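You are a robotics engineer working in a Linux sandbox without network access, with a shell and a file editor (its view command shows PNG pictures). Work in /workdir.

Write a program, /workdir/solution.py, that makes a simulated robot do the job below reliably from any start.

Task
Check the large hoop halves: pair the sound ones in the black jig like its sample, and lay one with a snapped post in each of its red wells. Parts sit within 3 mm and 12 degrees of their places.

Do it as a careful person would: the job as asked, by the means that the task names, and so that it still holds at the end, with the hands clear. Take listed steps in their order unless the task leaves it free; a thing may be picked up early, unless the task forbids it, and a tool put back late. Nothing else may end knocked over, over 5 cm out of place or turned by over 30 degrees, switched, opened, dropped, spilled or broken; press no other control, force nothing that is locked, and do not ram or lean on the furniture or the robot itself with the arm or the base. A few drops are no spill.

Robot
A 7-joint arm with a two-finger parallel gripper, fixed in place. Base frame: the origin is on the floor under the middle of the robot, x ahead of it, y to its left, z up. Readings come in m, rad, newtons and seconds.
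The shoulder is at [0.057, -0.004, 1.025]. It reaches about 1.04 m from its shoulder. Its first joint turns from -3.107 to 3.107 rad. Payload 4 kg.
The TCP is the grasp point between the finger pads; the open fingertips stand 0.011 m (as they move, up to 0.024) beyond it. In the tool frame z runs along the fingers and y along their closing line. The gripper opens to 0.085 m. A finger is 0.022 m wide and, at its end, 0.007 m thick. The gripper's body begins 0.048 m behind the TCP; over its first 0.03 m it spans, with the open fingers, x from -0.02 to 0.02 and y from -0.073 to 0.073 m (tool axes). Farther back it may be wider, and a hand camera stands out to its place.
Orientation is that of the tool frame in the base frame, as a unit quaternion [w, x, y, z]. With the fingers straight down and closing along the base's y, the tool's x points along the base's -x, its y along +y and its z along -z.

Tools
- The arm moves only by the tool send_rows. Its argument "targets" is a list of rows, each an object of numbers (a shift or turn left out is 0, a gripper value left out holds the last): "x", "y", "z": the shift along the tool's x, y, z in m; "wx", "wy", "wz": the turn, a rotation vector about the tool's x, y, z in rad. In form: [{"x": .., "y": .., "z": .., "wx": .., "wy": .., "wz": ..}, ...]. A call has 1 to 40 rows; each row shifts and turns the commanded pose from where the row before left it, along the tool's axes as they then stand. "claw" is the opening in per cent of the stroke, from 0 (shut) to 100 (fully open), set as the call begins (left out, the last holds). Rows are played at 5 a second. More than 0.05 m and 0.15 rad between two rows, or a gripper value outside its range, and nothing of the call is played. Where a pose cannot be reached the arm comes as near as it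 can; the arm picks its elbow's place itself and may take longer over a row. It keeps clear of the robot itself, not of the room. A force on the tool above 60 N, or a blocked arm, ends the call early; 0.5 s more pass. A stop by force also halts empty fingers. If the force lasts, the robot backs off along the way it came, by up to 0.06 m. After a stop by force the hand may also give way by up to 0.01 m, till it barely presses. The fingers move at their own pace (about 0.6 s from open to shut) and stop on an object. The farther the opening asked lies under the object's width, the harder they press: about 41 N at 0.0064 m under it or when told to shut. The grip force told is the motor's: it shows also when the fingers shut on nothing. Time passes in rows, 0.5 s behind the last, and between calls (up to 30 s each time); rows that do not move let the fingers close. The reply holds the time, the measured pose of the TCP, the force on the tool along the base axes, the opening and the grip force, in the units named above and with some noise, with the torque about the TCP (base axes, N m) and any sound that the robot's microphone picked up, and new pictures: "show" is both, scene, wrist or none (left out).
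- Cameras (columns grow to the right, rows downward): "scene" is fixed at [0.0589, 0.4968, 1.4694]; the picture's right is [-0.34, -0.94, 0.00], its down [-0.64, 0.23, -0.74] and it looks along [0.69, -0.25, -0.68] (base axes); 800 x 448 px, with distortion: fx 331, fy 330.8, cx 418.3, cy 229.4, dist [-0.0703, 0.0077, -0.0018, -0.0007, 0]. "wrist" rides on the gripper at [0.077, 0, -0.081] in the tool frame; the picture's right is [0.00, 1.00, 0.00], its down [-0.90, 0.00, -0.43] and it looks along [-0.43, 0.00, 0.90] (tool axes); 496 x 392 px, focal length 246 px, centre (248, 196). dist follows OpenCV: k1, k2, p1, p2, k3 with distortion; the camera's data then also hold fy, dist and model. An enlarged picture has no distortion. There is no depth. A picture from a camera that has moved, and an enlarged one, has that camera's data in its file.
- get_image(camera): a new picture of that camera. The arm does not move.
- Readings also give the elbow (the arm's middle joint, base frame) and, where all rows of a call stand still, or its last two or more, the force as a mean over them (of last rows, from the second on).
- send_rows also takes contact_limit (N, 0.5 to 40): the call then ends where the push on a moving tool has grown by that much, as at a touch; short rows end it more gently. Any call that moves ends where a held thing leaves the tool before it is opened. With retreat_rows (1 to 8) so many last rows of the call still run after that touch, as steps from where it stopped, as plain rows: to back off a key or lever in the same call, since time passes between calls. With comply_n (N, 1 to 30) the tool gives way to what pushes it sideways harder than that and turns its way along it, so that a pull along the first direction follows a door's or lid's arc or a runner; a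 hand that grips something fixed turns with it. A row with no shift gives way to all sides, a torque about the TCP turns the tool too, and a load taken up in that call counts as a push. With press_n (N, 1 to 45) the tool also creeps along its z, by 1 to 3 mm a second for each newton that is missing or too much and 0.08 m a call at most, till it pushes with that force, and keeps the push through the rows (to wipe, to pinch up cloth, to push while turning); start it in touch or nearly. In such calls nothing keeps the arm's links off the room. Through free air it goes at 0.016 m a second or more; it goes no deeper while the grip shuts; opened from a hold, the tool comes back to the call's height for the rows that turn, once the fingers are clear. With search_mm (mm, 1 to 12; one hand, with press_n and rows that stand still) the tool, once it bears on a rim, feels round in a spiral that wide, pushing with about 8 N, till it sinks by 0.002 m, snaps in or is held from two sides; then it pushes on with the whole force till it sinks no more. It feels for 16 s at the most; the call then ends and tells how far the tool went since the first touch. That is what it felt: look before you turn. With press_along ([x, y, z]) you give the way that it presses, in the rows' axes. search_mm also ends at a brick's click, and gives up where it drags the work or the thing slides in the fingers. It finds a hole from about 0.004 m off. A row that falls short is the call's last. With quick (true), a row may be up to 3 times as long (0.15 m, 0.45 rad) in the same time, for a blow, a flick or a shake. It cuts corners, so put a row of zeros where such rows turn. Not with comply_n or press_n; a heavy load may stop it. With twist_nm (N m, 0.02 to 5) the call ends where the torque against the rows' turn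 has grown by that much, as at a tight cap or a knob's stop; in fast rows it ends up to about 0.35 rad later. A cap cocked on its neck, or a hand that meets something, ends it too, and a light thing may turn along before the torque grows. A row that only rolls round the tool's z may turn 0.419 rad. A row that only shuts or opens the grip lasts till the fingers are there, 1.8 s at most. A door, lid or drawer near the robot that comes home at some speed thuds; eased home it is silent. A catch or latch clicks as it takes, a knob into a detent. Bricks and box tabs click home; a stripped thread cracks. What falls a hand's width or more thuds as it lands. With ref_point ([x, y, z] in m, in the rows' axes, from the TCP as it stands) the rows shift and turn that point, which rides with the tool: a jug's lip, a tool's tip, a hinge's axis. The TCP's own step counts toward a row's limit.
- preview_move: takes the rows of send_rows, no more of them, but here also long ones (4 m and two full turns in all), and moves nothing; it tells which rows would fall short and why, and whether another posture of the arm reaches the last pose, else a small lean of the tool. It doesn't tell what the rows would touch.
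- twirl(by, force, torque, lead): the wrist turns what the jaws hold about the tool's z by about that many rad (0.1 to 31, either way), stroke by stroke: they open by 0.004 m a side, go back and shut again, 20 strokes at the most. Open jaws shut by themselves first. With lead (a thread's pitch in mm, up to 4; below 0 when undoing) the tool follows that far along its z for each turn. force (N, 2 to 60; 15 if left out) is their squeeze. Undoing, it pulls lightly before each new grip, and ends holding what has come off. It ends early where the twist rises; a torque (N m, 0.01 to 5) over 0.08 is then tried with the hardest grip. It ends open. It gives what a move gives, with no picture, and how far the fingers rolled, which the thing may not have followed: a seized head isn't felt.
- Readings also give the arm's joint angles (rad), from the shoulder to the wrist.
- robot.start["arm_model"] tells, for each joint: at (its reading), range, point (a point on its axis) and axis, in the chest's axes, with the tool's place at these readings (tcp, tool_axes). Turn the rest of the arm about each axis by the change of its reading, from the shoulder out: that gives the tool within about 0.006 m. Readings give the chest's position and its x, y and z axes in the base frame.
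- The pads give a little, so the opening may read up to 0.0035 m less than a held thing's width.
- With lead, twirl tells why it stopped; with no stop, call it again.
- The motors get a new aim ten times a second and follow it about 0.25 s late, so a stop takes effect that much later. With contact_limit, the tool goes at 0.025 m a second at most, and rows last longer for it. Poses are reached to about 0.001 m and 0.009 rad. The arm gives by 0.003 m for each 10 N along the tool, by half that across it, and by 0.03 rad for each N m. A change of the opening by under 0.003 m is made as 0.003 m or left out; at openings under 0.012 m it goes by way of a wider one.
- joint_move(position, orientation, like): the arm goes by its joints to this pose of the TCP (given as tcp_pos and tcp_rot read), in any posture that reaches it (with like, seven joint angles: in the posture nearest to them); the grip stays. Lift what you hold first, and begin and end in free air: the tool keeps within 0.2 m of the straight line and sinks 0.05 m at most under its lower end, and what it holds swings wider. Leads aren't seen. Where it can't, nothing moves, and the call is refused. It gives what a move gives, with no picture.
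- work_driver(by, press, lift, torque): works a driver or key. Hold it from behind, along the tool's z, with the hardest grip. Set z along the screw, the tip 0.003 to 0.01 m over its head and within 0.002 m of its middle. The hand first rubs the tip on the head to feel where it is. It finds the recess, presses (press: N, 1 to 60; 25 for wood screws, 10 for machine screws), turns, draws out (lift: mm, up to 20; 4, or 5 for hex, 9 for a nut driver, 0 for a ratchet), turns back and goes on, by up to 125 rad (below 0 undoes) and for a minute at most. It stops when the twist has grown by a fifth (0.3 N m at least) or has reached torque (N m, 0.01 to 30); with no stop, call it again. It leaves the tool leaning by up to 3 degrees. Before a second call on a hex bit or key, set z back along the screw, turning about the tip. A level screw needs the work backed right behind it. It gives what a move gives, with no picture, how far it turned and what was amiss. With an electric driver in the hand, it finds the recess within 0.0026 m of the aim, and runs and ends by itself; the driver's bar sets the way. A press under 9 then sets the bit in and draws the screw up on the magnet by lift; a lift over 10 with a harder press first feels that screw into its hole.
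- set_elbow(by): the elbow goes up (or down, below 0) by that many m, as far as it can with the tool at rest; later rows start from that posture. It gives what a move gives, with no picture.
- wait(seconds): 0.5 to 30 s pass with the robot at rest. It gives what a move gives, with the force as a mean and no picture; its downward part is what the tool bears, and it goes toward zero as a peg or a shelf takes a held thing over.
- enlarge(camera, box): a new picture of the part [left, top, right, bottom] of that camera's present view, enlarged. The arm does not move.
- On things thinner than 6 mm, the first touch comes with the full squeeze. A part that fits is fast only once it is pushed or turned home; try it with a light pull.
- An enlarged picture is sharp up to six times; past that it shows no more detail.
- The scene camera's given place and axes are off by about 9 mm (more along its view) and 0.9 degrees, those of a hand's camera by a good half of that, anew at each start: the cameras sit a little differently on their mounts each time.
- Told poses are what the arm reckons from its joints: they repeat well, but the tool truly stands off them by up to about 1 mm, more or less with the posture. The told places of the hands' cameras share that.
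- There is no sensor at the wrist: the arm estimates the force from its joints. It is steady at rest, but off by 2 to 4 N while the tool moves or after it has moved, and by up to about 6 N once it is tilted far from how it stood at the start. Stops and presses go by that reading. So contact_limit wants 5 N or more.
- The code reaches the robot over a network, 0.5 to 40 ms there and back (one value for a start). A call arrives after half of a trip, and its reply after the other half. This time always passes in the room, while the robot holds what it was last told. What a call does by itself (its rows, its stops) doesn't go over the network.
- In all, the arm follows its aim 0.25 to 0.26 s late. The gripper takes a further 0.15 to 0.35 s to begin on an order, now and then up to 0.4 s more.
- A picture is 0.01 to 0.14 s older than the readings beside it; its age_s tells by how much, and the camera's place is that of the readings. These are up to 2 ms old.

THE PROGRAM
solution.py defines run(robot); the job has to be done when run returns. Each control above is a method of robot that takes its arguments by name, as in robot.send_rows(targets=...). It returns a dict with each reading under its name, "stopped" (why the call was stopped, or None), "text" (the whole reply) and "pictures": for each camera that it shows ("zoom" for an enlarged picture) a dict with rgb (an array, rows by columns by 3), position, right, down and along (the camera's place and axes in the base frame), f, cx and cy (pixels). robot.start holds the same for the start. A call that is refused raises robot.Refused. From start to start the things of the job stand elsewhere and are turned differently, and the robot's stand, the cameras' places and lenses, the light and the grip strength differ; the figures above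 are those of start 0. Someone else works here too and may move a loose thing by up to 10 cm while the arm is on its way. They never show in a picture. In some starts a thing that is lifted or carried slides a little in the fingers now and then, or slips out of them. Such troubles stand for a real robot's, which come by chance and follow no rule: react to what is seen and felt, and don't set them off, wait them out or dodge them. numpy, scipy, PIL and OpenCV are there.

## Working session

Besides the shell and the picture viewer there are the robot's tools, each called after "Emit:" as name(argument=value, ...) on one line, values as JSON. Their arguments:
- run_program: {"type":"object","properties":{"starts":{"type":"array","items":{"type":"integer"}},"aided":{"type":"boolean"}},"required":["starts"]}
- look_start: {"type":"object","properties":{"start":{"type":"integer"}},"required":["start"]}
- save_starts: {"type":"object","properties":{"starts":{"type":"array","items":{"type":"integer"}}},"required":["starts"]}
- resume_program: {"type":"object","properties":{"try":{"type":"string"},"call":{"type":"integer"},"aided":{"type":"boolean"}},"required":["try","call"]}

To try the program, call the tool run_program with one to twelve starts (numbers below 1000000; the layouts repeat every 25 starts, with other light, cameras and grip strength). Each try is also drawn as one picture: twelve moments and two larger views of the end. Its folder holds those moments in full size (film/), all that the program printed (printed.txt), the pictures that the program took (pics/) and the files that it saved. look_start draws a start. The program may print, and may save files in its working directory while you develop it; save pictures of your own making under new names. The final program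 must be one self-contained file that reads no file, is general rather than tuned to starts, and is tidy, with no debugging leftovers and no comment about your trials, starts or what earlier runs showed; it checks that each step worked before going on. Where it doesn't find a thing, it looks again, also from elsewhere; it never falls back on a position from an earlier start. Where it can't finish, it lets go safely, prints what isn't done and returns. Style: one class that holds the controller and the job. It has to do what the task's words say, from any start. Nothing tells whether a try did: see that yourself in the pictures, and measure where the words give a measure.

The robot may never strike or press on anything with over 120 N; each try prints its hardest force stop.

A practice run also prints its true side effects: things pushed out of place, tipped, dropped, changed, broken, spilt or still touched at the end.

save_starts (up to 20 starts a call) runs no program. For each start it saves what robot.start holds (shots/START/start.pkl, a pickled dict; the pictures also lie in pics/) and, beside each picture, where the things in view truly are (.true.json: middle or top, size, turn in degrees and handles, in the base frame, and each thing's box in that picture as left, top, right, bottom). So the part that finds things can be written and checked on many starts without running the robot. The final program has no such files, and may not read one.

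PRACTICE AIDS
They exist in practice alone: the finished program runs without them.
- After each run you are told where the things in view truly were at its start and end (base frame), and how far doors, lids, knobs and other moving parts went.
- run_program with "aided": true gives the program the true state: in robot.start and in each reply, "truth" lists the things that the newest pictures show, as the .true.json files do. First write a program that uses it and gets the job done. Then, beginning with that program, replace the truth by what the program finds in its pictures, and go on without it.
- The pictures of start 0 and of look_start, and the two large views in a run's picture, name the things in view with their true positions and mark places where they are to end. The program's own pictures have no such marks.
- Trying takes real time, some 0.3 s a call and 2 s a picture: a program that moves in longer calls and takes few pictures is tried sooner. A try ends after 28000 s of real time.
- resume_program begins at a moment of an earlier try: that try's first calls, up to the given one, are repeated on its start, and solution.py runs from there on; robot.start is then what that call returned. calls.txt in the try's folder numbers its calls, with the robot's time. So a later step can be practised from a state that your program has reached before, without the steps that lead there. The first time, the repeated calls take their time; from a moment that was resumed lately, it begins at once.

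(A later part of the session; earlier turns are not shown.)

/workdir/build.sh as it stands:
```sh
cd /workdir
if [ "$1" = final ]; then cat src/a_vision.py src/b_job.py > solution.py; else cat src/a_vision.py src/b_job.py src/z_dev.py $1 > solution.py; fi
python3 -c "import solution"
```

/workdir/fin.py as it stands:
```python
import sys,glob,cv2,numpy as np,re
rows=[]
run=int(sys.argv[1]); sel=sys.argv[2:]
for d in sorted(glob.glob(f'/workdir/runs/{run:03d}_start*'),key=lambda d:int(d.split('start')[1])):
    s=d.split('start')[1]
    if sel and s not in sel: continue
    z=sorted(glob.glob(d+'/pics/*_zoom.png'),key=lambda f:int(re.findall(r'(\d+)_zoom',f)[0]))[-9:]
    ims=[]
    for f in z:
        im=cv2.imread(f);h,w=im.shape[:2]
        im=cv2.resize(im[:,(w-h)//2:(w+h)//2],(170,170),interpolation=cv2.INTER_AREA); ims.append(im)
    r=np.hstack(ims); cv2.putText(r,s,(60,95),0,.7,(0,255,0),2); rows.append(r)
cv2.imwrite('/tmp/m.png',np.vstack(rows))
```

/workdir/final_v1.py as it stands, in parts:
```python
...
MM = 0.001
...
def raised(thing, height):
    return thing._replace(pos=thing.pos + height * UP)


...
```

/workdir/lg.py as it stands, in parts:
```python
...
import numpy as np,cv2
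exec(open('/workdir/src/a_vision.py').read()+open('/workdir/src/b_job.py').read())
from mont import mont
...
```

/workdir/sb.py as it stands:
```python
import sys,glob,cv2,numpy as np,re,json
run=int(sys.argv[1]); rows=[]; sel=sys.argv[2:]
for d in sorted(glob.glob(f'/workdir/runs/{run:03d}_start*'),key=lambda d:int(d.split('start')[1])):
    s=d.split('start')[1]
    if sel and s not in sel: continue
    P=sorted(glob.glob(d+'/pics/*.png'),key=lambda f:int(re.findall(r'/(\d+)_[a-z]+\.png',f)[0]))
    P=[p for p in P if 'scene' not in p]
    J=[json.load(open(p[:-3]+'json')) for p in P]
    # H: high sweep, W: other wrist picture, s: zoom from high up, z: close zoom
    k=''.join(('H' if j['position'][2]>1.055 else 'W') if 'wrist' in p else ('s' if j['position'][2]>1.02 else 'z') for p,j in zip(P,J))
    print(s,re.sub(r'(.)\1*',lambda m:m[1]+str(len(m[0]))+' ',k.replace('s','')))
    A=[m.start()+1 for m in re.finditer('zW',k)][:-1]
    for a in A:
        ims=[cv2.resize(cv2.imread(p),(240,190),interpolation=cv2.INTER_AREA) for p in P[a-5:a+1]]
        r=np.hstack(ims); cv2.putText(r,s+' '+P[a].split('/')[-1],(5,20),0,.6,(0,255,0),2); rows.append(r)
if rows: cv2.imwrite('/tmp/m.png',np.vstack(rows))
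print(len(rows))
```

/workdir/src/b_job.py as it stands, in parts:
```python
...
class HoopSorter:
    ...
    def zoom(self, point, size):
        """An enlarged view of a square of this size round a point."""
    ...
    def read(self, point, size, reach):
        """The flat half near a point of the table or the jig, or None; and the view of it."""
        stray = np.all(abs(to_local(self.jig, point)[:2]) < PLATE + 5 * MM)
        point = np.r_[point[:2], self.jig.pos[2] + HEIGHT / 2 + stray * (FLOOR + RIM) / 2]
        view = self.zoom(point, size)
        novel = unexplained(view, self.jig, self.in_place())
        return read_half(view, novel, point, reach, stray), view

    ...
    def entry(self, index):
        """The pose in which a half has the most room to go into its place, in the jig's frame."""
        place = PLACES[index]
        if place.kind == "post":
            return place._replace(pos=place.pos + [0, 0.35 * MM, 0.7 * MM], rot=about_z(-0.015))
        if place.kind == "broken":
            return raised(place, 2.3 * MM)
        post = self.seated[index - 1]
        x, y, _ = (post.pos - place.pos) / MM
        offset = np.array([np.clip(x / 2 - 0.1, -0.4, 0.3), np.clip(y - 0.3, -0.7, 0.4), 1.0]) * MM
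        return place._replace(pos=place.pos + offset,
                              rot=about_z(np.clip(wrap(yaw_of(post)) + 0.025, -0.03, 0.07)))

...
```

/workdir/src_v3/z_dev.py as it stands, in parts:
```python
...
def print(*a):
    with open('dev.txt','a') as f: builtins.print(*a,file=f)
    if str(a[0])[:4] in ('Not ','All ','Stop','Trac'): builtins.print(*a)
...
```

Emit:
resume_program(try="025_start16015", call=788)

```text
start 16015: the program ran to its end; ended at 1250 s after 2 calls; force stops 1, the hardest at 60 N; side effects: none; picture: runs/026_start16015/film.png
truly, at the start (base frame, m): black pairing jig middle [0.625, -0.1, 0.767], turned -90.0 degrees; post half middle [0.531, -0.096, 0.764], turned 116.0 degrees; beaded catch half middle [0.453, 0.035, 0.764], turned 14.0 degrees; post half middle [0.62, 0.092, 0.764], turned -114.0 degrees; broken hoop half middle [0.553, 0.113, 0.764], turned 116.0 degrees; beaded catch half middle [0.567, 0.069, 0.764], turned 111.0 degrees; post half middle [0.466, -0.045, 0.764], turned 150.0 degrees; beaded catch half middle [0.512, -0.042, 0.764], turned -173.0 degrees; post half middle [0.498, 0.05, 0.764], turned 168.0 degrees; beaded catch half middle [0.568, -0.323, 0.764], turned -125.0 degrees; post half middle [0.796, -0.324, 0.764], turned 88.0 degrees; beaded catch half middle [0.571, -0.399, 0.764], turned -93.0 degrees; post half middle [0.509, -0.313, 0.764], turned -33.0 degrees; beaded catch half middle [0.619, -0.34, 0.764], turned 6.0 degrees; broken hoop half middle [0.698, -0.4, 0.764], turned -66.0 degrees; post half middle [0.47, -0.123, 0.764], turned 0.0 degrees
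truly, at the end (base frame, m): black pairing jig middle [0.625, -0.1, 0.767], turned -90.0 degrees; post half middle [0.643, -0.092, 0.77], turned -91.0 degrees; beaded catch half middle [0.642, -0.054, 0.77], turned -90.0 degrees; post half middle [0.596, -0.092, 0.77], turned -91.0 degrees; broken hoop half middle [0.645, -0.203, 0.771], turned -90.0 degrees; beaded catch half middle [0.594, -0.004, 0.77], turned -90.0 degrees; beaded catch half middle [0.643, -0.154, 0.77], turned -89.0 degrees; post half middle [0.596, 0.008, 0.77], turned -91.0 degrees; beaded catch half middle [0.595, -0.054, 0.77], turned -91.0 degrees; post half middle [0.596, -0.143, 0.77], turned -92.0 degrees; beaded catch half middle [0.594, -0.104, 0.77], turned -90.0 degrees; post half middle [0.596, -0.043, 0.77], turned -91.0 degrees; beaded catch half middle [0.595, -0.154, 0.77], turned -90.0 degrees; broken hoop half middle [0.596, -0.205, 0.771], turned -91.0 degrees; post half middle [0.643, -0.043, 0.77], turned -91.0 degrees; broken parts tray middle [0.76, -0.185, 0.77], turned 86.0 degrees
1249.4 [0.5965, -0.2056, 0.7958] [1.4, 0.9, -0.3] [-0.12, 0.38, -0.05] 0.0284 19.9 None
1250.3 [0.5967, -0.205, 0.7968] [0.1, -1.0, -1.8] [0.14, 0.25, -0.04] 0.0371 0.1 stopped in row 1: the force on the tool passed its limit at 60 N (the readings are from after the stop); the commanded pose is now the measured one
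```

View /tmp/m.png

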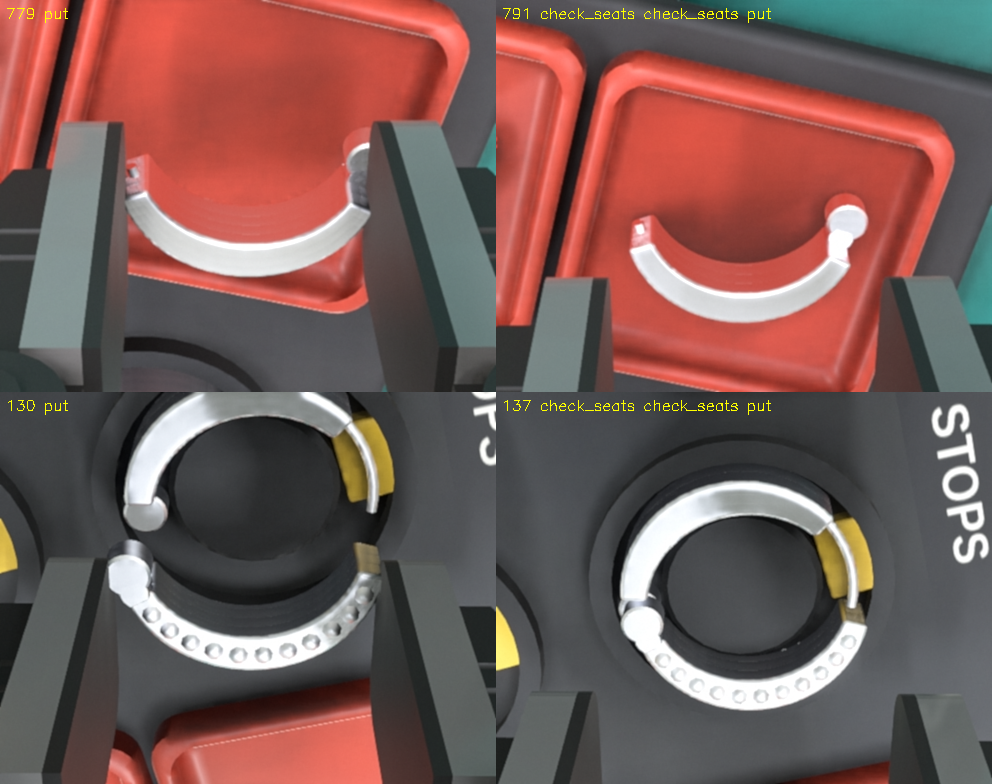

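```bash
cd /workdir && grep -E 'sits 14|FAIL 14' runs/025_start16015/dev.txt | cut -c1-130; cat > solution.py <<'E'
def run(robot):
    def show(r): print(r['t'],r['tcp_pos'],r['wrist_force'],r['ft_torque'],r['gripper_width'],r['finger_force'],r['stopped'])
    show(robot.start)
    robot.enlarge(camera='wrist',box=[148,200,348,358])
    Z=dict(x=0,y=0,z=0,wx=0,wy=0,wz=0)
    r=robot.send_rows(targets=[dict(Z,z=-0.002),Z,Z]); show(r)
    r=robot.send_rows(targets=[Z]*2,claw=100*37/85.3); show(r)
    robot.enlarge(camera='wrist',box=[148,200,348,358])
E
```

```text
[756 1196]  sits 14 [-1.3   0.31] -0.6 sc 0.9 ov 0.33 al None | T broken [0.645, -0.203, 0.771] -90.0 0
[808 1270]  sits 14 [-1.39 -0.1 ] -0.7 sc 0.91 ov 0.43 al None | T broken [0.645, -0.203, 0.771] -90.0 0
[812 1278]  SITSFAIL 14 [-2.76  0.12] -0.1 sc 0.91 ov 1.78 al None | T broken [0.645, -0.203, 0.771] -90.0 0
[903 1408]  sits 14 [-0.49  0.1 ] 0.4 sc 0.93 ov -0.49 al None | T broken [0.645, -0.206, 0.771] -90.0 0
[920 1426]  sits 14 [0.48 0.23] -0.2 sc 0.91 ov -1.04 al None | T broken [0.645, -0.206, 0.771] -90.0 0
[924 1433]  sits 14 [-0.55 -0.1 ] 0.4 sc 0.91 ov -0.4 al None | T broken [0.645, -0.206, 0.771] -90.0 0
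```

Emit:
resume_program(try="025_start16015", call=788)

```text
start 16015: the program ran to its end; ended at 1252 s after 4 calls; force stops 0; side effects: none; picture: runs/027_start16015/film.png
truly, at the start (base frame, m): black pairing jig middle [0.625, -0.1, 0.767], turned -90.0 degrees; post half middle [0.531, -0.096, 0.764], turned 116.0 degrees; beaded catch half middle [0.453, 0.035, 0.764], turned 14.0 degrees; post half middle [0.62, 0.092, 0.764], turned -114.0 degrees; broken hoop half middle [0.553, 0.113, 0.764], turned 116.0 degrees; beaded catch half middle [0.567, 0.069, 0.764], turned 111.0 degrees; post half middle [0.466, -0.045, 0.764], turned 150.0 degrees; beaded catch half middle [0.512, -0.042, 0.764], turned -173.0 degrees; post half middle [0.498, 0.05, 0.764], turned 168.0 degrees; beaded catch half middle [0.568, -0.323, 0.764], turned -125.0 degrees; post half middle [0.796, -0.324, 0.764], turned 88.0 degrees; beaded catch half middle [0.571, -0.399, 0.764], turned -93.0 degrees; post half middle [0.509, -0.313, 0.764], turned -33.0 degrees; beaded catch half middle [0.619, -0.34, 0.764], turned 6.0 degrees; broken hoop half middle [0.698, -0.4, 0.764], turned -66.0 degrees; post half middle [0.47, -0.123, 0.764], turned 0.0 degrees
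truly, at the end (base frame, m): black pairing jig middle [0.625, -0.1, 0.767], turned -90.0 degrees; post half middle [0.643, -0.092, 0.77], turned -91.0 degrees; beaded catch half middle [0.642, -0.054, 0.77], turned -90.0 degrees; post half middle [0.596, -0.092, 0.77], turned -91.0 degrees; broken hoop half middle [0.645, -0.203, 0.771], turned -90.0 degrees; beaded catch half middle [0.594, -0.004, 0.77], turned -90.0 degrees; beaded catch half middle [0.643, -0.154, 0.77], turned -89.0 degrees; post half middle [0.596, 0.008, 0.77], turned -91.0 degrees; beaded catch half middle [0.595, -0.054, 0.77], turned -91.0 degrees; post half middle [0.596, -0.143, 0.77], turned -92.0 degrees; beaded catch half middle [0.594, -0.104, 0.77], turned -90.0 degrees; post half middle [0.596, -0.043, 0.77], turned -91.0 degrees; beaded catch half middle [0.595, -0.154, 0.77], turned -90.0 degrees; broken hoop half middle [0.597, -0.206, 0.771], turned -88.0 degrees; post half middle [0.643, -0.043, 0.77], turned -91.0 degrees; broken parts tray middle [0.76, -0.185, 0.77], turned 86.0 degrees
1249.4 [0.5965, -0.2056, 0.7958] [1.4, 0.9, -0.3] [-0.12, 0.38, -0.05] 0.0284 19.9 None
1250.5 [0.5965, -0.2057, 0.798] [0.8, 0.9, -2.8] [-0.17, 0.29, -0.18] 0.0284 20.9 None
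1251.8 [0.5965, -0.2058, 0.798] [0.7, 0.8, -2.7] [-0.16, 0.29, -0.18] 0.0371 0.1 None
```

```bash
cd /workdir && python3 -c "
import cv2,numpy as np,glob
F=sorted(glob.glob('runs/027_start16015/pics/*zoom.png'))[-2:]+sorted(glob.glob('runs/026_start16015/pics/*zoom.png'))[-1:];print(F)
cv2.imwrite('/tmp/m.png',np.hstack([cv2.imread(f) for f in F]))"
```

```text
['runs/027_start16015/pics/851_zoom.png', 'runs/027_start16015/pics/854_zoom.png', 'runs/026_start16015/pics/851_zoom.png']
```

View /tmp/m.png

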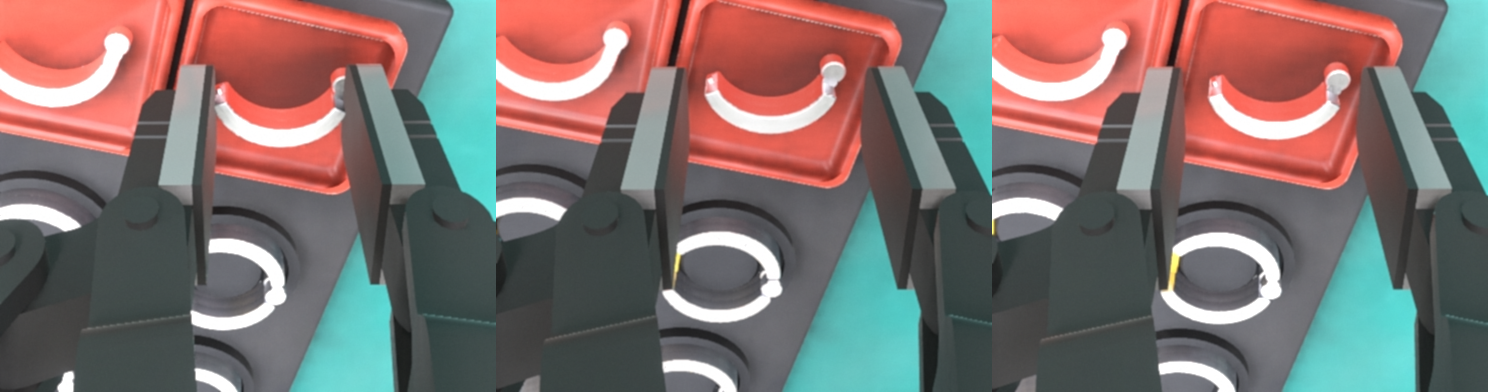

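```bash
cd /workdir && python3 - <<'E'
p='/workdir/src/b_job.py'; s=open(p).read()
a="            return raised(place, 2.3 * MM)\n"
assert a in s
s=s.replace(a,"            return raised(place, 3.3 * MM)    # the fingers open over the well's rim\n")
open(p,'w').write(s)
E
rm -rf src_v4; cp -r src src_v4; sh build.sh final && cp solution.py final_v2.py && diff final_v1.py final_v2.py; awk 'length>100' solution.py | wc -l
```

```text
317c317,320
<     """The jig's frame, shifted onto the nests' dark walls in a close view, or None."""
---
>     """The jig's frame, shifted onto the nests' dark walls in a close view, or None.
> 
>     The walls show poorly in the hand's shadow, so small shifts are preferred.
>     """
333,334c336,337
<     scores = np.nansum(np.tanh(4 * (lit - dark)), 1)
<     return Frame(jig.pos + shifts[scores.argmax(), 0], jig.rot) if scores.max() > 20 else None
---
>     scores = np.nansum(np.tanh(4 * (lit - dark)), 1) - 5 * np.sum((shifts[:, 0] / MM) ** 2, 1)
>     return Frame(jig.pos + shifts[scores.argmax(), 0], jig.rot) if scores.max() > 17 else None
590c593
<             yield make_grip((x, y, 2), heading + flip, tilt, 38, shut, 1 + tilt)
---
>             yield make_grip((x, y, 2), heading + flip, tilt, 38, 21, 1 + tilt)
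1030c1033
<             return raised(place, 2.3 * MM)
---
>             return raised(place, 3.3 * MM)    # the fingers open over the well's rim
0
```

Emit:
run_program(starts=[100,127,154,181,208,235,262,289,316,343,370,399])

```text
start 100: the program ran to its end; ended at 792 s after 484 calls; force stops 0; side effects: none; picture: runs/028_start100/film.png
truly, at the start (base frame, m): black pairing jig middle [0.675, -0.05, 0.767], turned -90.0 degrees; post half middle [0.515, -0.12, 0.764], turned -65.0 degrees; beaded catch half middle [0.611, 0.196, 0.764], turned 50.0 degrees; post half middle [0.578, 0.119, 0.764], turned -179.0 degrees; broken hoop half middle [0.538, 0.025, 0.764], turned 117.0 degrees; beaded catch half middle [0.523, -0.025, 0.764], turned -30.0 degrees; post half middle [0.566, 0.229, 0.764], turned 176.0 degrees; beaded catch half middle [0.663, 0.159, 0.764], turned -101.0 degrees; post half middle [0.492, 0.19, 0.764], turned -178.0 degrees; beaded catch half middle [0.735, -0.306, 0.764], turned 82.0 degrees; post half middle [0.536, -0.231, 0.764], turned -99.0 degrees; beaded catch half middle [0.626, -0.249, 0.764], turned -49.0 degrees; post half middle [0.555, -0.173, 0.764], turned 67.0 degrees; beaded catch half middle [0.566, -0.115, 0.764], turned -89.0 degrees; broken hoop half middle [0.64, -0.366, 0.764], turned 65.0 degrees; post half middle [0.494, -0.303, 0.764], turned 116.0 degrees
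truly, at the end (base frame, m): black pairing jig middle [0.675, -0.05, 0.767], turned -90.0 degrees; post half middle [0.694, -0.043, 0.77], turned -91.0 degrees; post half middle [0.645, 0.057, 0.77], turned -91.0 degrees; broken hoop half middle [0.695, -0.156, 0.771], turned -90.0 degrees; beaded catch half middle [0.692, -0.004, 0.77], turned -90.0 degrees; post half middle [0.645, -0.093, 0.77], turned -91.0 degrees; beaded catch half middle [0.644, 0.046, 0.77], turned -90.0 degrees; post half middle [0.693, 0.008, 0.77], turned -91.0 degrees; post half middle [0.645, -0.043, 0.77], turned -91.0 degrees; beaded catch half middle [0.644, -0.005, 0.77], turned -89.0 degrees; post half middle [0.646, 0.008, 0.77], turned -91.0 degrees; beaded catch half middle [0.693, -0.054, 0.77], turned -90.0 degrees; broken hoop half middle [0.645, -0.155, 0.771], turned -91.0 degrees; post half middle [0.693, -0.092, 0.77], turned -91.0 degrees; beaded catch half middle [0.645, -0.054, 0.77], turned -90.0 degrees; magnifying glass middle [0.795, 0.07, 0.769], turned 105.0 degrees
All halves are in place.

start 127: the program ran to its end; ended at 1246 s after 817 calls; force stops 0; side effects: none; picture: runs/028_start127/film.png
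truly, at the start (base frame, m): black pairing jig middle [0.675, -0.05, 0.767], turned -90.0 degrees; post half middle [0.559, 0.058, 0.764], turned -125.0 degrees; beaded catch half middle [0.601, 0.14, 0.764], turned 96.0 degrees; post half middle [0.669, 0.175, 0.764], turned -68.0 degrees; broken hoop half middle [0.509, 0.066, 0.764], turned -180.0 degrees; beaded catch half middle [0.64, 0.294, 0.764], turned -104.0 degrees; post half middle [0.583, 0.221, 0.764], turned 1.0 degrees; beaded catch half middle [0.683, 0.121, 0.764], turned 70.0 degrees; post half middle [0.564, -0.026, 0.764], turned 60.0 degrees; beaded catch half middle [0.581, -0.213, 0.764], turned 163.0 degrees; post half middle [0.504, -0.242, 0.764], turned -113.0 degrees; beaded catch half middle [0.685, -0.369, 0.764], turned -2.0 degrees; post half middle [0.838, -0.249, 0.764], turned 41.0 degrees; beaded catch half middle [0.5, -0.076, 0.764], turned -176.0 degrees; broken hoop half middle [0.627, -0.274, 0.764], turned -39.0 degrees; post half middle [0.646, -0.419, 0.764], turned -157.0 degrees
truly, at the end (base frame, m): black pairing jig middle [0.675, -0.05, 0.767], turned -90.0 degrees; post half middle [0.693, -0.042, 0.77], turned -92.0 degrees; beaded catch half middle [0.692, -0.054, 0.77], turned -91.0 degrees; post half middle [0.646, 0.007, 0.77], turned -91.0 degrees; broken hoop half middle [0.695, -0.155, 0.771], turned -92.0 degrees; beaded catch half middle [0.645, -0.004, 0.77], turned -90.0 degrees; post half middle [0.693, -0.093, 0.77], turned -91.0 degrees; beaded catch half middle [0.645, 0.045, 0.77], turned -91.0 degrees; post half middle [0.694, 0.008, 0.77], turned -91.0 degrees; beaded catch half middle [0.693, -0.104, 0.77], turned -90.0 degrees;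 post half middle [0.646, 0.057, 0.77], turned -92.0 degrees; beaded catch half middle [0.645, -0.055, 0.77], turned -90.0 degrees; post half middle [0.646, -0.093, 0.77], turned -92.0 degrees; beaded catch half middle [0.693, -0.004, 0.77], turned -90.0 degrees; broken hoop half middle [0.646, -0.155, 0.771], turned -90.0 degrees; post half middle [0.646, -0.043, 0.77], turned -91.0 degrees
All halves are in place.

start 154: the program ran to its end; ended at 832 s after 526 calls; force stops 0; side effects: none; picture: runs/028_start154/film.png
truly, at the start (base frame, m): black pairing jig middle [0.675, -0.05, 0.767], turned -90.0 degrees; post half middle [0.562, 0.041, 0.764], turned -14.0 degrees; beaded catch half middle [0.559, -0.108, 0.764], turned 105.0 degrees; post half middle [0.672, 0.169, 0.764], turned 51.0 degrees; broken hoop half middle [0.521, 0.005, 0.764], turned -6.0 degrees; beaded catch half middle [0.607, 0.16, 0.764], turned -87.0 degrees; post half middle [0.534, 0.333, 0.764], turned 124.0 degrees; beaded catch half middle [0.507, 0.168, 0.764], turned -113.0 degrees; post half middle [0.524, 0.246, 0.764], turned 85.0 degrees; beaded catch half middle [0.502, 0.06, 0.764], turned -30.0 degrees; post half middle [0.677, -0.302, 0.764], turned 80.0 degrees; beaded catch half middle [0.547, -0.169, 0.764], turned -149.0 degrees; post half middle [0.742, -0.241, 0.764], turned 162.0 degrees; beaded catch half middle [0.806, -0.255, 0.764], turned 131.0 degrees; broken hoop half middle [0.551, -0.375, 0.764], turned -77.0 degrees; post half middle [0.679, -0.232, 0.764], turned 158.0 degrees
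truly, at the end (base frame, m): black pairing jig middle [0.675, -0.05, 0.767], turned -90.0 degrees; post half middle [0.694, -0.043, 0.77], turned -91.0 degrees; beaded catch half middle [0.693, -0.004, 0.77], turned -90.0 degrees; post half middle [0.694, -0.093, 0.77], turned -91.0 degrees; broken hoop half middle [0.695, -0.155, 0.771], turned -92.0 degrees; beaded catch half middle [0.644, 0.046, 0.77], turned -90.0 degrees; post half middle [0.646, 0.008, 0.77], turned -91.0 degrees; beaded catch half middle [0.644, -0.054, 0.77], turned -91.0 degrees; post half middle [0.694, 0.008, 0.77], turned -90.0 degrees; beaded catch half middle [0.645, -0.005, 0.77], turned -91.0 degrees; post half middle [0.645, -0.042, 0.77], turned -95.0 degrees; beaded catch half middle [0.694, -0.055, 0.77], turned -91.0 degrees; post half middle [0.646, -0.092, 0.77], turned -91.0 degrees; beaded catch half middle [0.645, -0.104, 0.77], turned -90.0 degrees; broken hoop half middle [0.646, -0.155, 0.771], turned -91.0 degrees; post half middle [0.645, 0.058, 0.77], turned -91.0 degrees
All halves are in place.

start 181: the program ran to its end; ended at 743 s after 472 calls; force stops 0; side effects: none; picture: runs/028_start181/film.png
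truly, at the start (base frame, m): black pairing jig middle [0.725, 0.0, 0.767], turned -90.0 degrees; post half middle [0.617, 0.325, 0.764], turned 113.0 degrees; beaded catch half middle [0.573, 0.069, 0.764], turned 94.0 degrees; post half middle [0.751, 0.382, 0.764], turned 52.0 degrees; broken hoop half middle [0.69, 0.245, 0.764], turned 31.0 degrees; beaded catch half middle [0.569, -0.052, 0.764], turned 143.0 degrees; post half middle [0.572, 0.119, 0.764], turned -133.0 degrees; beaded catch half middle [0.738, 0.212, 0.764], turned 0.0 degrees; post half middle [0.656, 0.171, 0.764], turned -171.0 degrees; beaded catch half middle [0.562, -0.266, 0.764], turned 15.0 degrees; post half middle [0.568, 0.002, 0.764], turned -26.0 degrees; beaded catch half middle [0.641, -0.196, 0.764], turned -105.0 degrees; post half middle [0.59, -0.207, 0.764], turned 55.0 degrees; beaded catch half middle [0.68, -0.235, 0.764], turned -92.0 degrees; broken hoop half middle [0.62, 0.007, 0.764], turned 75.0 degrees; post half middle [0.633, -0.286, 0.764], turned -24.0 degrees
truly, at the end (base frame, m): black pairing jig middle [0.725, 0.0, 0.767], turned -90.0 degrees; post half middle [0.696, 0.008, 0.77], turned -91.0 degrees; beaded catch half middle [0.742, -0.055, 0.77], turned -90.0 degrees; post half middle [0.696, -0.043, 0.77], turned -92.0 degrees; broken hoop half middle [0.696, -0.105, 0.771], turned -92.0 degrees; beaded catch half middle [0.743, -0.004, 0.77], turned -89.0 degrees; post half middle [0.743, 0.008, 0.77], turned -92.0 degrees; beaded catch half middle [0.695, -0.054, 0.77], turned -90.0 degrees; post half middle [0.695, 0.108, 0.77], turned -90.0 degrees; beaded catch half middle [0.743, 0.046, 0.77], turned -88.0 degrees; post half middle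 [0.744, 0.057, 0.77], turned -90.0 degrees; beaded catch half middle [0.695, 0.096, 0.77], turned -90.0 degrees; post half middle [0.744, -0.043, 0.77], turned -91.0 degrees; beaded catch half middle [0.694, -0.005, 0.77], turned -90.0 degrees; broken hoop half middle [0.745, -0.104, 0.771], turned -91.0 degrees; post half middle [0.696, 0.057, 0.77], turned -91.0 degrees
All halves are in place.

start 208: the program ran to its end; ended at 864 s after 542 calls; force stops 0; side effects: none; picture: runs/028_start208/film.png
truly, at the start (base frame, m): black pairing jig middle [0.725, 0.05, 0.767], turned -90.0 degrees; post half middle [0.547, -0.097, 0.764], turned -93.0 degrees; beaded catch half middle [0.623, 0.142, 0.764], turned 79.0 degrees; post half middle [0.558, 0.166, 0.764], turned -129.0 degrees; broken hoop half middle [0.641, 0.276, 0.764], turned -52.0 degrees; beaded catch half middle [0.726, 0.34, 0.764], turned -44.0 degrees; post half middle [0.564, 0.351, 0.764], turned -82.0 degrees; beaded catch half middle [0.628, 0.362, 0.764], turned 5.0 degrees; post half middle [0.734, 0.276, 0.764], turned 40.0 degrees; beaded catch half middle [0.603, -0.008, 0.764], turned 176.0 degrees; post half middle [0.568, 0.048, 0.764], turned -50.0 degrees; beaded catch half middle [0.887, -0.16, 0.764], turned -141.0 degrees; post half middle [0.709, -0.127, 0.764], turned 39.0 degrees; beaded catch half middle [0.636, -0.147, 0.764], turned 119.0 degrees; broken hoop half middle [0.809, -0.327, 0.764], turned -126.0 degrees; post half middle [0.719, -0.229, 0.764], turned -7.0 degrees
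truly, at the end (base frame, m): black pairing jig middle [0.725, 0.05, 0.767], turned -90.0 degrees; beaded catch half middle [0.743, 0.045, 0.77], turned -90.0 degrees; post half middle [0.743, 0.108, 0.77], turned -91.0 degrees; broken hoop half middle [0.745, -0.056, 0.771], turned -91.0 degrees; beaded catch half middle [0.695, 0.096, 0.77], turned -90.0 degrees; post half middle [0.695, 0.158, 0.77], turned -91.0 degrees; beaded catch half middle [0.695, 0.145, 0.77], turned -90.0 degrees; beaded catch half middle [0.742, 0.095, 0.77], turned -89.0 degrees; post half middle [0.744, 0.057, 0.77], turned -92.0 degrees; post half middle [0.695, 0.107, 0.77], turned -91.0 degrees; broken hoop half middle [0.696, -0.056, 0.771], turned -92.0 degrees; post half middle [0.695, 0.057, 0.77], turned -90.0 degrees; beaded catch half middle [0.695, 0.046, 0.77], turned -89.0 degrees; magnifying glass middle [0.845, 0.17, 0.769], turned 105.0 degrees; broken parts tray middle [0.86, -0.035, 0.77], turned 86.0 degrees; lid middle [0.855, 0.38, 0.811], turned 94.0 degrees
All halves are in place.

start 235: the program ran to its end; ended at 1144 s after 715 calls; force stops 0; side effects: none; picture: runs/028_start235/film.png
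truly, at the start (base frame, m): black pairing jig middle [0.575, 0.15, 0.767], turned -90.0 degrees; post half middle [0.469, 0.336, 0.764], turned -46.0 degrees; beaded catch half middle [0.465, 0.268, 0.764], turned 143.0 degrees; post half middle [0.471, 0.188, 0.764], turned 75.0 degrees; broken hoop half middle [0.446, 0.393, 0.764], turned -68.0 degrees; beaded catch half middle [0.471, 0.109, 0.764], turned -99.0 degrees; post half middle [0.452, 0.499, 0.764], turned 116.0 degrees; beaded catch half middle [0.55, 0.422, 0.764], turned -112.0 degrees; post half middle [0.601, 0.448, 0.764], turned 51.0 degrees; beaded catch half middle [0.393, 0.382, 0.764], turned 133.0 degrees; post half middle [0.423, 0.037, 0.764], turned 81.0 degrees; beaded catch half middle [0.622, -0.066, 0.764], turned -84.0 degrees; post half middle [0.697, -0.037, 0.764], turned -47.0 degrees; beaded catch half middle [0.488, -0.217, 0.764], turned 104.0 degrees; broken hoop half middle [0.457, -0.038, 0.764], turned 92.0 degrees; post half middle [0.513, -0.028, 0.764], turned 140.0 degrees
truly, at the end (base frame, m): black pairing jig middle [0.575, 0.15, 0.767], turned -90.0 degrees; post half middle [0.594, 0.108, 0.77], turned -91.0 degrees; beaded catch half middle [0.593, 0.146, 0.77], turned -90.0 degrees; post half middle [0.593, 0.157, 0.77], turned -91.0 degrees; broken hoop half middle [0.595, 0.045, 0.771], turned -91.0 degrees; beaded catch half middle [0.593, 0.196, 0.77], turned -91.0 degrees; post half middle [0.546, 0.207, 0.77], turned -91.0 degrees; beaded catch half middle [0.545, 0.096, 0.77], turned -90.0 degrees; post half middle [0.546, 0.107, 0.77], turned -92.0 degrees; beaded catch half middle [0.545, 0.146, 0.77], turned -91.0 degrees; post half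 middle [0.545, 0.258, 0.77], turned -91.0 degrees; beaded catch half middle [0.545, 0.196, 0.77], turned -91.0 degrees; post half middle [0.546, 0.158, 0.77], turned -93.0 degrees; beaded catch half middle [0.593, 0.096, 0.77], turned -89.0 degrees; broken hoop half middle [0.547, 0.046, 0.771], turned -91.0 degrees; post half middle [0.594, 0.208, 0.77], turned -91.0 degrees
All halves are in place.

start 262: the program ran to its end; ended at 653 s after 413 calls; force stops 0; side effects: none; picture: runs/028_start262/film.png
truly, at the start (base frame, m): black pairing jig middle [0.675, 0.05, 0.767], turned -90.0 degrees; post half middle [0.488, 0.072, 0.764], turned 32.0 degrees; beaded catch half middle [0.627, 0.317, 0.764], turned -1.0 degrees; post half middle [0.619, 0.391, 0.764], turned -97.0 degrees; broken hoop half middle [0.537, 0.307, 0.764], turned -165.0 degrees; beaded catch half middle [0.504, -0.063, 0.764], turned 29.0 degrees; post half middle [0.712, 0.309, 0.764], turned 177.0 degrees; beaded catch half middle [0.602, 0.449, 0.764], turned 96.0 degrees; post half middle [0.652, 0.236, 0.764], turned 26.0 degrees; beaded catch half middle [0.796, -0.171, 0.764], turned 172.0 degrees; post half middle [0.553, -0.005, 0.764], turned 91.0 degrees; beaded catch half middle [0.503, 0.122, 0.764], turned -97.0 degrees; post half middle [0.647, -0.2, 0.764], turned -167.0 degrees; beaded catch half middle [0.533, -0.269, 0.764], turned 55.0 degrees; broken hoop half middle [0.877, -0.126, 0.764], turned -94.0 degrees; post half middle [0.55, -0.163, 0.764], turned -132.0 degrees
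truly, at the end (base frame, m): black pairing jig middle [0.675, 0.05, 0.767], turned -90.0 degrees; post half middle [0.693, 0.107, 0.77], turned -91.0 degrees; beaded catch half middle [0.645, 0.096, 0.77], turned -90.0 degrees; post half middle [0.646, 0.057, 0.77], turned -91.0 degrees; broken hoop half middle [0.695, -0.054, 0.771], turned -90.0 degrees; beaded catch half middle [0.692, 0.095, 0.77], turned -89.0 degrees; post half middle [0.645, 0.008, 0.77], turned -91.0 degrees; beaded catch half middle [0.646, 0.045, 0.77], turned -91.0 degrees; post half middle [0.646, 0.107, 0.77], turned -92.0 degrees; beaded catch half middle [0.644, -0.005, 0.77], turned -90.0 degrees; post half middle [0.693, 0.058, 0.77], turned -91.0 degrees; beaded catch half middle [0.645, 0.146, 0.77], turned -90.0 degrees; post half middle [0.645, 0.158, 0.77], turned -91.0 degrees; beaded catch half middle [0.692, -0.004, 0.77], turned -89.0 degrees; broken hoop half middle [0.646, -0.056, 0.771], turned -91.0 degrees; post half middle [0.693, 0.008, 0.77], turned -90.0 degrees
All halves are in place.

start 289: the program ran to its end; ended at 1912 s after 1273 calls; force stops 0; side effects: none; picture: runs/028_start289/film.png
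truly, at the start (base frame, m): black pairing jig middle [0.725, -0.05, 0.767], turned -90.0 degrees; post half middle [0.612, -0.12, 0.764], turned -128.0 degrees; beaded catch half middle [0.613, 0.062, 0.764], turned -13.0 degrees; post half middle [0.631, -0.062, 0.764], turned -159.0 degrees; broken hoop half middle [0.627, 0.158, 0.764], turned 98.0 degrees; beaded catch half middle [0.598, 0.286, 0.764], turned 107.0 degrees; post half middle [0.754, 0.129, 0.764], turned -180.0 degrees; beaded catch half middle [0.696, 0.253, 0.764], turned -139.0 degrees; post half middle [0.723, 0.183, 0.764], turned -158.0 degrees; beaded catch half middle [0.707, 0.126, 0.764], turned -132.0 degrees; post half middle [0.78, -0.285, 0.764], turned 59.0 degrees; beaded catch half middle [0.688, -0.327, 0.764], turned 44.0 degrees; post half middle [0.683, -0.228, 0.764], turned 149.0 degrees; beaded catch half middle [0.566, -0.186, 0.764], turned 74.0 degrees; broken hoop half middle [0.648, -0.412, 0.764], turned 22.0 degrees; post half middle [0.634, -0.246, 0.764], turned -157.0 degrees
truly, at the end (base frame, m): black pairing jig middle [0.725, -0.05, 0.767], turned -90.0 degrees; post half middle [0.744, 0.008, 0.77], turned -92.0 degrees; beaded catch half middle [0.743, -0.004, 0.77], turned -92.0 degrees; post half middle [0.743, -0.042, 0.77], turned -91.0 degrees; broken hoop half middle [0.696, -0.155, 0.771], turned -91.0 degrees; beaded catch half middle [0.742, -0.104, 0.77], turned -90.0 degrees; post half middle [0.696, -0.042, 0.77], turned -91.0 degrees; beaded catch half middle [0.695, 0.046, 0.77], turned -90.0 degrees; post half middle [0.696, 0.008, 0.77], turned -92.0 degrees; beaded catch half middle [0.695, -0.054, 0.77], turned -90.0 degrees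; post half middle [0.696, -0.092, 0.77], turned -91.0 degrees; beaded catch half middle [0.695, -0.004, 0.77], turned -91.0 degrees; post half middle [0.696, 0.058, 0.77], turned -91.0 degrees; beaded catch half middle [0.742, -0.054, 0.77], turned -91.0 degrees; broken hoop half middle [0.745, -0.157, 0.771], turned -90.0 degrees; post half middle [0.743, -0.092, 0.77], turned -91.0 degrees
All halves are in place.

start 316: the program ran to its end; ended at 606 s after 381 calls; force stops 0; side effects: none; picture: runs/028_start316/film.png
truly, at the start (base frame, m): black pairing jig middle [0.675, 0.0, 0.767], turned -90.0 degrees; post half middle [0.502, 0.257, 0.764], turned -7.0 degrees; beaded catch half middle [0.564, 0.071, 0.764], turned -108.0 degrees; post half middle [0.691, 0.252, 0.764], turned -107.0 degrees; broken hoop half middle [0.515, 0.116, 0.764], turned 26.0 degrees; beaded catch half middle [0.607, 0.264, 0.764], turned 170.0 degrees; post half middle [0.573, 0.147, 0.764], turned -180.0 degrees; beaded catch half middle [0.562, 0.362, 0.764], turned 112.0 degrees; beaded catch half middle [0.71, -0.179, 0.764], turned 97.0 degrees; post half middle [0.571, 0.193, 0.764], turned -82.0 degrees; beaded catch half middle [0.548, -0.301, 0.764], turned 135.0 degrees; post half middle [0.684, -0.362, 0.764], turned 155.0 degrees; beaded catch half middle [0.727, -0.227, 0.764], turned -18.0 degrees; broken hoop half middle [0.827, -0.24, 0.764], turned -59.0 degrees; post half middle [0.598, -0.33, 0.764], turned 14.0 degrees; beaded catch half middle [0.662, -0.235, 0.764], turned -161.0 degrees
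truly, at the end (base frame, m): black pairing jig middle [0.675, 0.0, 0.767], turned -90.0 degrees; post half middle [0.694, 0.058, 0.77], turned -93.0 degrees; beaded catch half middle [0.692, 0.045, 0.77], turned -90.0 degrees; post half middle [0.646, 0.008, 0.77], turned -91.0 degrees; broken hoop half middle [0.694, -0.104, 0.771], turned -90.0 degrees; beaded catch half middle [0.693, -0.054, 0.77], turned -90.0 degrees; post half middle [0.693, 0.008, 0.77], turned -91.0 degrees; beaded catch half middle [0.644, 0.096, 0.77], turned -90.0 degrees; post half middle [0.645, 0.058, 0.77], turned -91.0 degrees; beaded catch half middle [0.645, -0.004, 0.77], turned -90.0 degrees; post half middle [0.694, -0.043, 0.77], turned -92.0 degrees; beaded catch half middle [0.692, -0.004, 0.77], turned -90.0 degrees; post half middle [0.645, -0.042, 0.77], turned -90.0 degrees; beaded catch half middle [0.645, -0.054, 0.77], turned -89.0 degrees; broken hoop half middle [0.646, -0.106, 0.771], turned -92.0 degrees; post half middle [0.645, 0.107, 0.77], turned -92.0 degrees
All halves are in place.

start 343: the program ran to its end; ended at 688 s after 420 calls; force stops 0; side effects: none; picture: runs/028_start343/film.png
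truly, at the start (base frame, m): black pairing jig middle [0.725, -0.1, 0.767], turned -90.0 degrees; post half middle [0.726, 0.074, 0.764], turned -174.0 degrees; beaded catch half middle [0.619, -0.054, 0.764], turned -1.0 degrees; post half middle [0.624, 0.228, 0.764], turned -24.0 degrees; broken hoop half middle [0.681, 0.125, 0.764], turned 136.0 degrees; beaded catch half middle [0.571, -0.017, 0.764], turned 47.0 degrees; post half middle [0.575, -0.145, 0.764], turned -167.0 degrees; beaded catch half middle [0.627, -0.103, 0.764], turned 29.0 degrees; post half middle [0.596, 0.13, 0.764], turned 70.0 degrees; beaded catch half middle [0.662, -0.463, 0.764], turned 142.0 degrees; post half middle [0.662, -0.348, 0.764], turned 60.0 degrees; beaded catch half middle [0.785, -0.318, 0.764], turned -126.0 degrees; post half middle [0.547, -0.088, 0.764], turned 130.0 degrees; beaded catch half middle [0.627, -0.005, 0.764], turned 5.0 degrees; broken hoop half middle [0.617, -0.233, 0.764], turned 161.0 degrees; post half middle [0.557, -0.332, 0.764], turned 98.0 degrees
truly, at the end (base frame, m): black pairing jig middle [0.725, -0.1, 0.767], turned -90.0 degrees; post half middle [0.695, -0.092, 0.77], turned -90.0 degrees; post half middle [0.696, -0.043, 0.77], turned -92.0 degrees; broken hoop half middle [0.696, -0.204, 0.771], turned -91.0 degrees; beaded catch half middle [0.742, -0.055, 0.77], turned -90.0 degrees; post half middle [0.743, -0.093, 0.77], turned -91.0 degrees; beaded catch half middle [0.695, -0.004, 0.77], turned -90.0 degrees; post half middle [0.743, -0.142, 0.77], turned -92.0 degrees; beaded catch half middle [0.695, -0.054, 0.77], turned -90.0 degrees; post half middle [0.696, -0.142, 0.77], turned -91.0 degrees; beaded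 catch half middle [0.695, -0.104, 0.77], turned -90.0 degrees; post half middle [0.743, -0.042, 0.77], turned -91.0 degrees; beaded catch half middle [0.743, -0.105, 0.77], turned -90.0 degrees; post half middle [0.696, 0.007, 0.77], turned -91.0 degrees; beaded catch half middle [0.695, -0.154, 0.77], turned -90.0 degrees; magnifying glass middle [0.845, 0.02, 0.769], turned 105.0 degrees
All halves are in place.

start 370: the program ran to its end; ended at 653 s after 418 calls; force stops 0; side effects: none; picture: runs/028_start370/film.png
truly, at the start (base frame, m): black pairing jig middle [0.513, 0.371, 0.767], turned -45.0 degrees; post half middle [0.257, 0.421, 0.764], turned -129.0 degrees; beaded catch half middle [0.388, 0.359, 0.764], turned 47.0 degrees; post half middle [0.337, 0.373, 0.764], turned 135.0 degrees; broken hoop half middle [0.352, 0.477, 0.764], turned -13.0 degrees; beaded catch half middle [0.221, 0.466, 0.764], turned 85.0 degrees; post half middle [0.296, 0.634, 0.764], turned 50.0 degrees; beaded catch half middle [0.395, 0.5, 0.764], turned -148.0 degrees; post half middle [0.286, 0.533, 0.764], turned 156.0 degrees; beaded catch half middle [0.648, 0.223, 0.764], turned -55.0 degrees; post half middle [0.565, 0.163, 0.764], turned -161.0 degrees; beaded catch half middle [0.53, 0.127, 0.764], turned 14.0 degrees; post half middle [0.442, 0.243, 0.764], turned -42.0 degrees; beaded catch half middle [0.736, 0.141, 0.764], turned 117.0 degrees; broken hoop half middle [0.497, 0.186, 0.764], turned -60.0 degrees; beaded catch half middle [0.637, 0.075, 0.764], turned -69.0 degrees
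truly, at the end (base frame, m): black pairing jig middle [0.513, 0.371, 0.767], turned -45.0 degrees; post half middle [0.52, 0.389, 0.77], turned -46.0 degrees; beaded catch half middle [0.563, 0.345, 0.77], turned -46.0 degrees; post half middle [0.556, 0.354, 0.77], turned -46.0 degrees; broken hoop half middle [0.568, 0.276, 0.771], turned -46.0 degrees; beaded catch half middle [0.493, 0.416, 0.77], turned -44.0 degrees; post half middle [0.522, 0.32, 0.77], turned -47.0 degrees; beaded catch half middle [0.459, 0.382, 0.77], turned -45.0 degrees; post half middle [0.451, 0.391, 0.77], turned -45.0 degrees; beaded catch half middle [0.424, 0.417, 0.77], turned -45.0 degrees; post half middle [0.416, 0.426, 0.77], turned -46.0 degrees; beaded catch half middle [0.529, 0.38, 0.77], turned -45.0 degrees; post half middle [0.485, 0.424, 0.77], turned -46.0 degrees; broken hoop half middle [0.602, 0.31, 0.771], turned -45.0 degrees; post half middle [0.487, 0.356, 0.77], turned -47.0 degrees; beaded catch half middle [0.495, 0.346, 0.77], turned -45.0 degrees
All halves are in place.

start 399: the program ran to its end; ended at 659 s after 408 calls; force stops 0; side effects: none; picture: runs/028_start399/film.png
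truly, at the start (base frame, m): black pairing jig middle [0.442, -0.442, 0.767], turned -135.0 degrees; post half middle [0.579, -0.203, 0.764], turned 180.0 degrees; beaded catch half middle [0.494, -0.177, 0.764], turned 142.0 degrees; post half middle [0.696, -0.171, 0.764], turned 134.0 degrees; broken hoop half middle [0.277, -0.4, 0.764], turned 96.0 degrees; beaded catch half middle [0.608, -0.259, 0.764], turned -140.0 degrees; post half middle [0.506, -0.252, 0.764], turned -173.0 degrees; beaded catch half middle [0.665, -0.234, 0.764], turned -36.0 degrees; post half middle [0.561, -0.277, 0.764], turned 75.0 degrees; beaded catch half middle [0.282, -0.583, 0.764], turned 15.0 degrees; post half middle [0.177, -0.565, 0.764], turned -96.0 degrees; beaded catch half middle [0.383, -0.259, 0.764], turned -1.0 degrees; post half middle [0.258, -0.718, 0.764], turned 52.0 degrees; beaded catch half middle [0.334, -0.316, 0.764], turned 107.0 degrees; broken hoop half middle [0.348, -0.631, 0.764], turned 48.0 degrees; post half middle [0.075, -0.589, 0.764], turned 171.0 degrees
truly, at the end (base frame, m): black pairing jig middle [0.442, -0.442, 0.767], turned -135.0 degrees; post half middle [0.461, -0.449, 0.77], turned -138.0 degrees; beaded catch half middle [0.451, -0.457, 0.77], turned -137.0 degrees; post half middle [0.427, -0.416, 0.77], turned -137.0 degrees; broken hoop half middle [0.382, -0.53, 0.771], turned -136.0 degrees; beaded catch half middle [0.453, -0.388, 0.77], turned -136.0 degrees; post half middle [0.496, -0.414, 0.77], turned -137.0 degrees; beaded catch half middle [0.382, -0.46, 0.77], turned -135.0 degrees; post half middle [0.462, -0.38, 0.77], turned -137.0 degrees; beaded catch half middle [0.488, -0.353, 0.77], turned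 -135.0 degrees; post half middle [0.425, -0.486, 0.77], turned -137.0 degrees; beaded catch half middle [0.486, -0.422, 0.77], turned -136.0 degrees; post half middle [0.392, -0.451, 0.77], turned -136.0 degrees; beaded catch half middle [0.417, -0.423, 0.77], turned -135.0 degrees; broken hoop half middle [0.347, -0.497, 0.771], turned -134.0 degrees; post half middle [0.497, -0.346, 0.77], turned -137.0 degrees
All halves are in place.
```

```bash
cd /workdir && sed -i 's/(170,170)/(125,125)/; s/(60,95)/(40,70)/' fin.py && python3 fin.py 28 && cp /tmp/m.png /tmp/m1.png && sed -i 's/(240,190)/(200,158)/; s/P\[a-5:a+1\]/P[a-3:a+1]/' sb.py && python3 - <<'E'
s=open('/workdir/sb.py').read()
s=s.replace("if rows: cv2.imwrite('/tmp/m.png',np.vstack(rows))","n=len(rows)\nif n%2: rows.append(rows[0]*0)\nif rows: cv2.imwrite('/tmp/m.png',np.hstack([np.vstack(rows[:len(rows)//2]),np.vstack(rows[len(rows)//2:])]))")
open('/workdir/sb.py','w').write(s)
E
python3 sb.py 28; python3 sb.py 28 289 >/dev/null
```

```text
100 H2 W9 H5 W1 z14 W1 z2 H5 W1 z18 W1 z6 H5 W1 z41 W1 z14 H5 W1 z12 W1 z18 
127 H2 W9 H5 W1 z26 W1 z6 H5 W1 z3 W1 z6 H5 W1 z3 W1 z6 H5 W1 z3 W1 z6 H5 W1 z3 W1 z6 H5 W1 z11 W1 z6 H5 W1 z3 W1 z6 H5 W1 z11 W1 z6 H5 W1 z56 W1 z18 
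154 H2 W9 H5 W1 z21 W1 z4 H5 W1 z3 W1 z4 H5 W1 z6 W1 z4 H5 W1 z54 W1 z18 
181 H2 W9 H5 W1 z76 W1 z17 W1 H5 W1 z2 W1 z16 H5 W1 z4 W1 z18 
208 H2 W9 H5 W1 z48 W1 z8 H5 W1 z25 W1 z12 H5 W1 z29 W1 z18 
235 H2 W9 H5 W1 z37 W1 z8 H5 W1 z21 W1 z12 H5 W1 z17 W1 z14 H5 W1 z3 W1 z14 H5 W1 z3 W1 z14 H5 W1 z6 W1 z14 H5 W1 z8 W1 z18 
262 H2 W9 H5 W1 z30 W1 z6 H5 W1 z49 W1 z18 
289 H2 W9 H5 W1 z10 W1 z2 H5 W1 z62 W1 z14 H5 W1 z2 W1 z14 H5 W1 z11 W1 z17 W1 H5 W1 z2 W1 z16 H5 W1 z4 W1 z17 W1 H5 W1 z2 W1 z14 H5 W1 z2 W1 z14 H5 W1 z8 W1 z16 W1 H5 W1 z2 W1 z14 H5 W1 z2 W1 z14 H5 W1 z8 W1 z17 W1 H5 W1 z2 W1 z14 H5 W1 z2 W1 z14 H5 W1 z8 W1 z17 W1 H5 W1 z2 W1 z16 H5 W1 z4 W1 z18 
316 H2 W9 H5 W1 z3 W1 H5 W1 z70 W1 z18 
343 H4 W9 H5 W1 z23 W1 z6 H5 W1 z56 W1 z18 
370 H2 W9 H5 W1 z30 W1 z8 H5 W1 z35 W1 z16 H5 W1 z4 W1 z18 
399 H2 W9 H5 W1 z26 W1 z6 H5 W1 z50 W1 z18 
52
```

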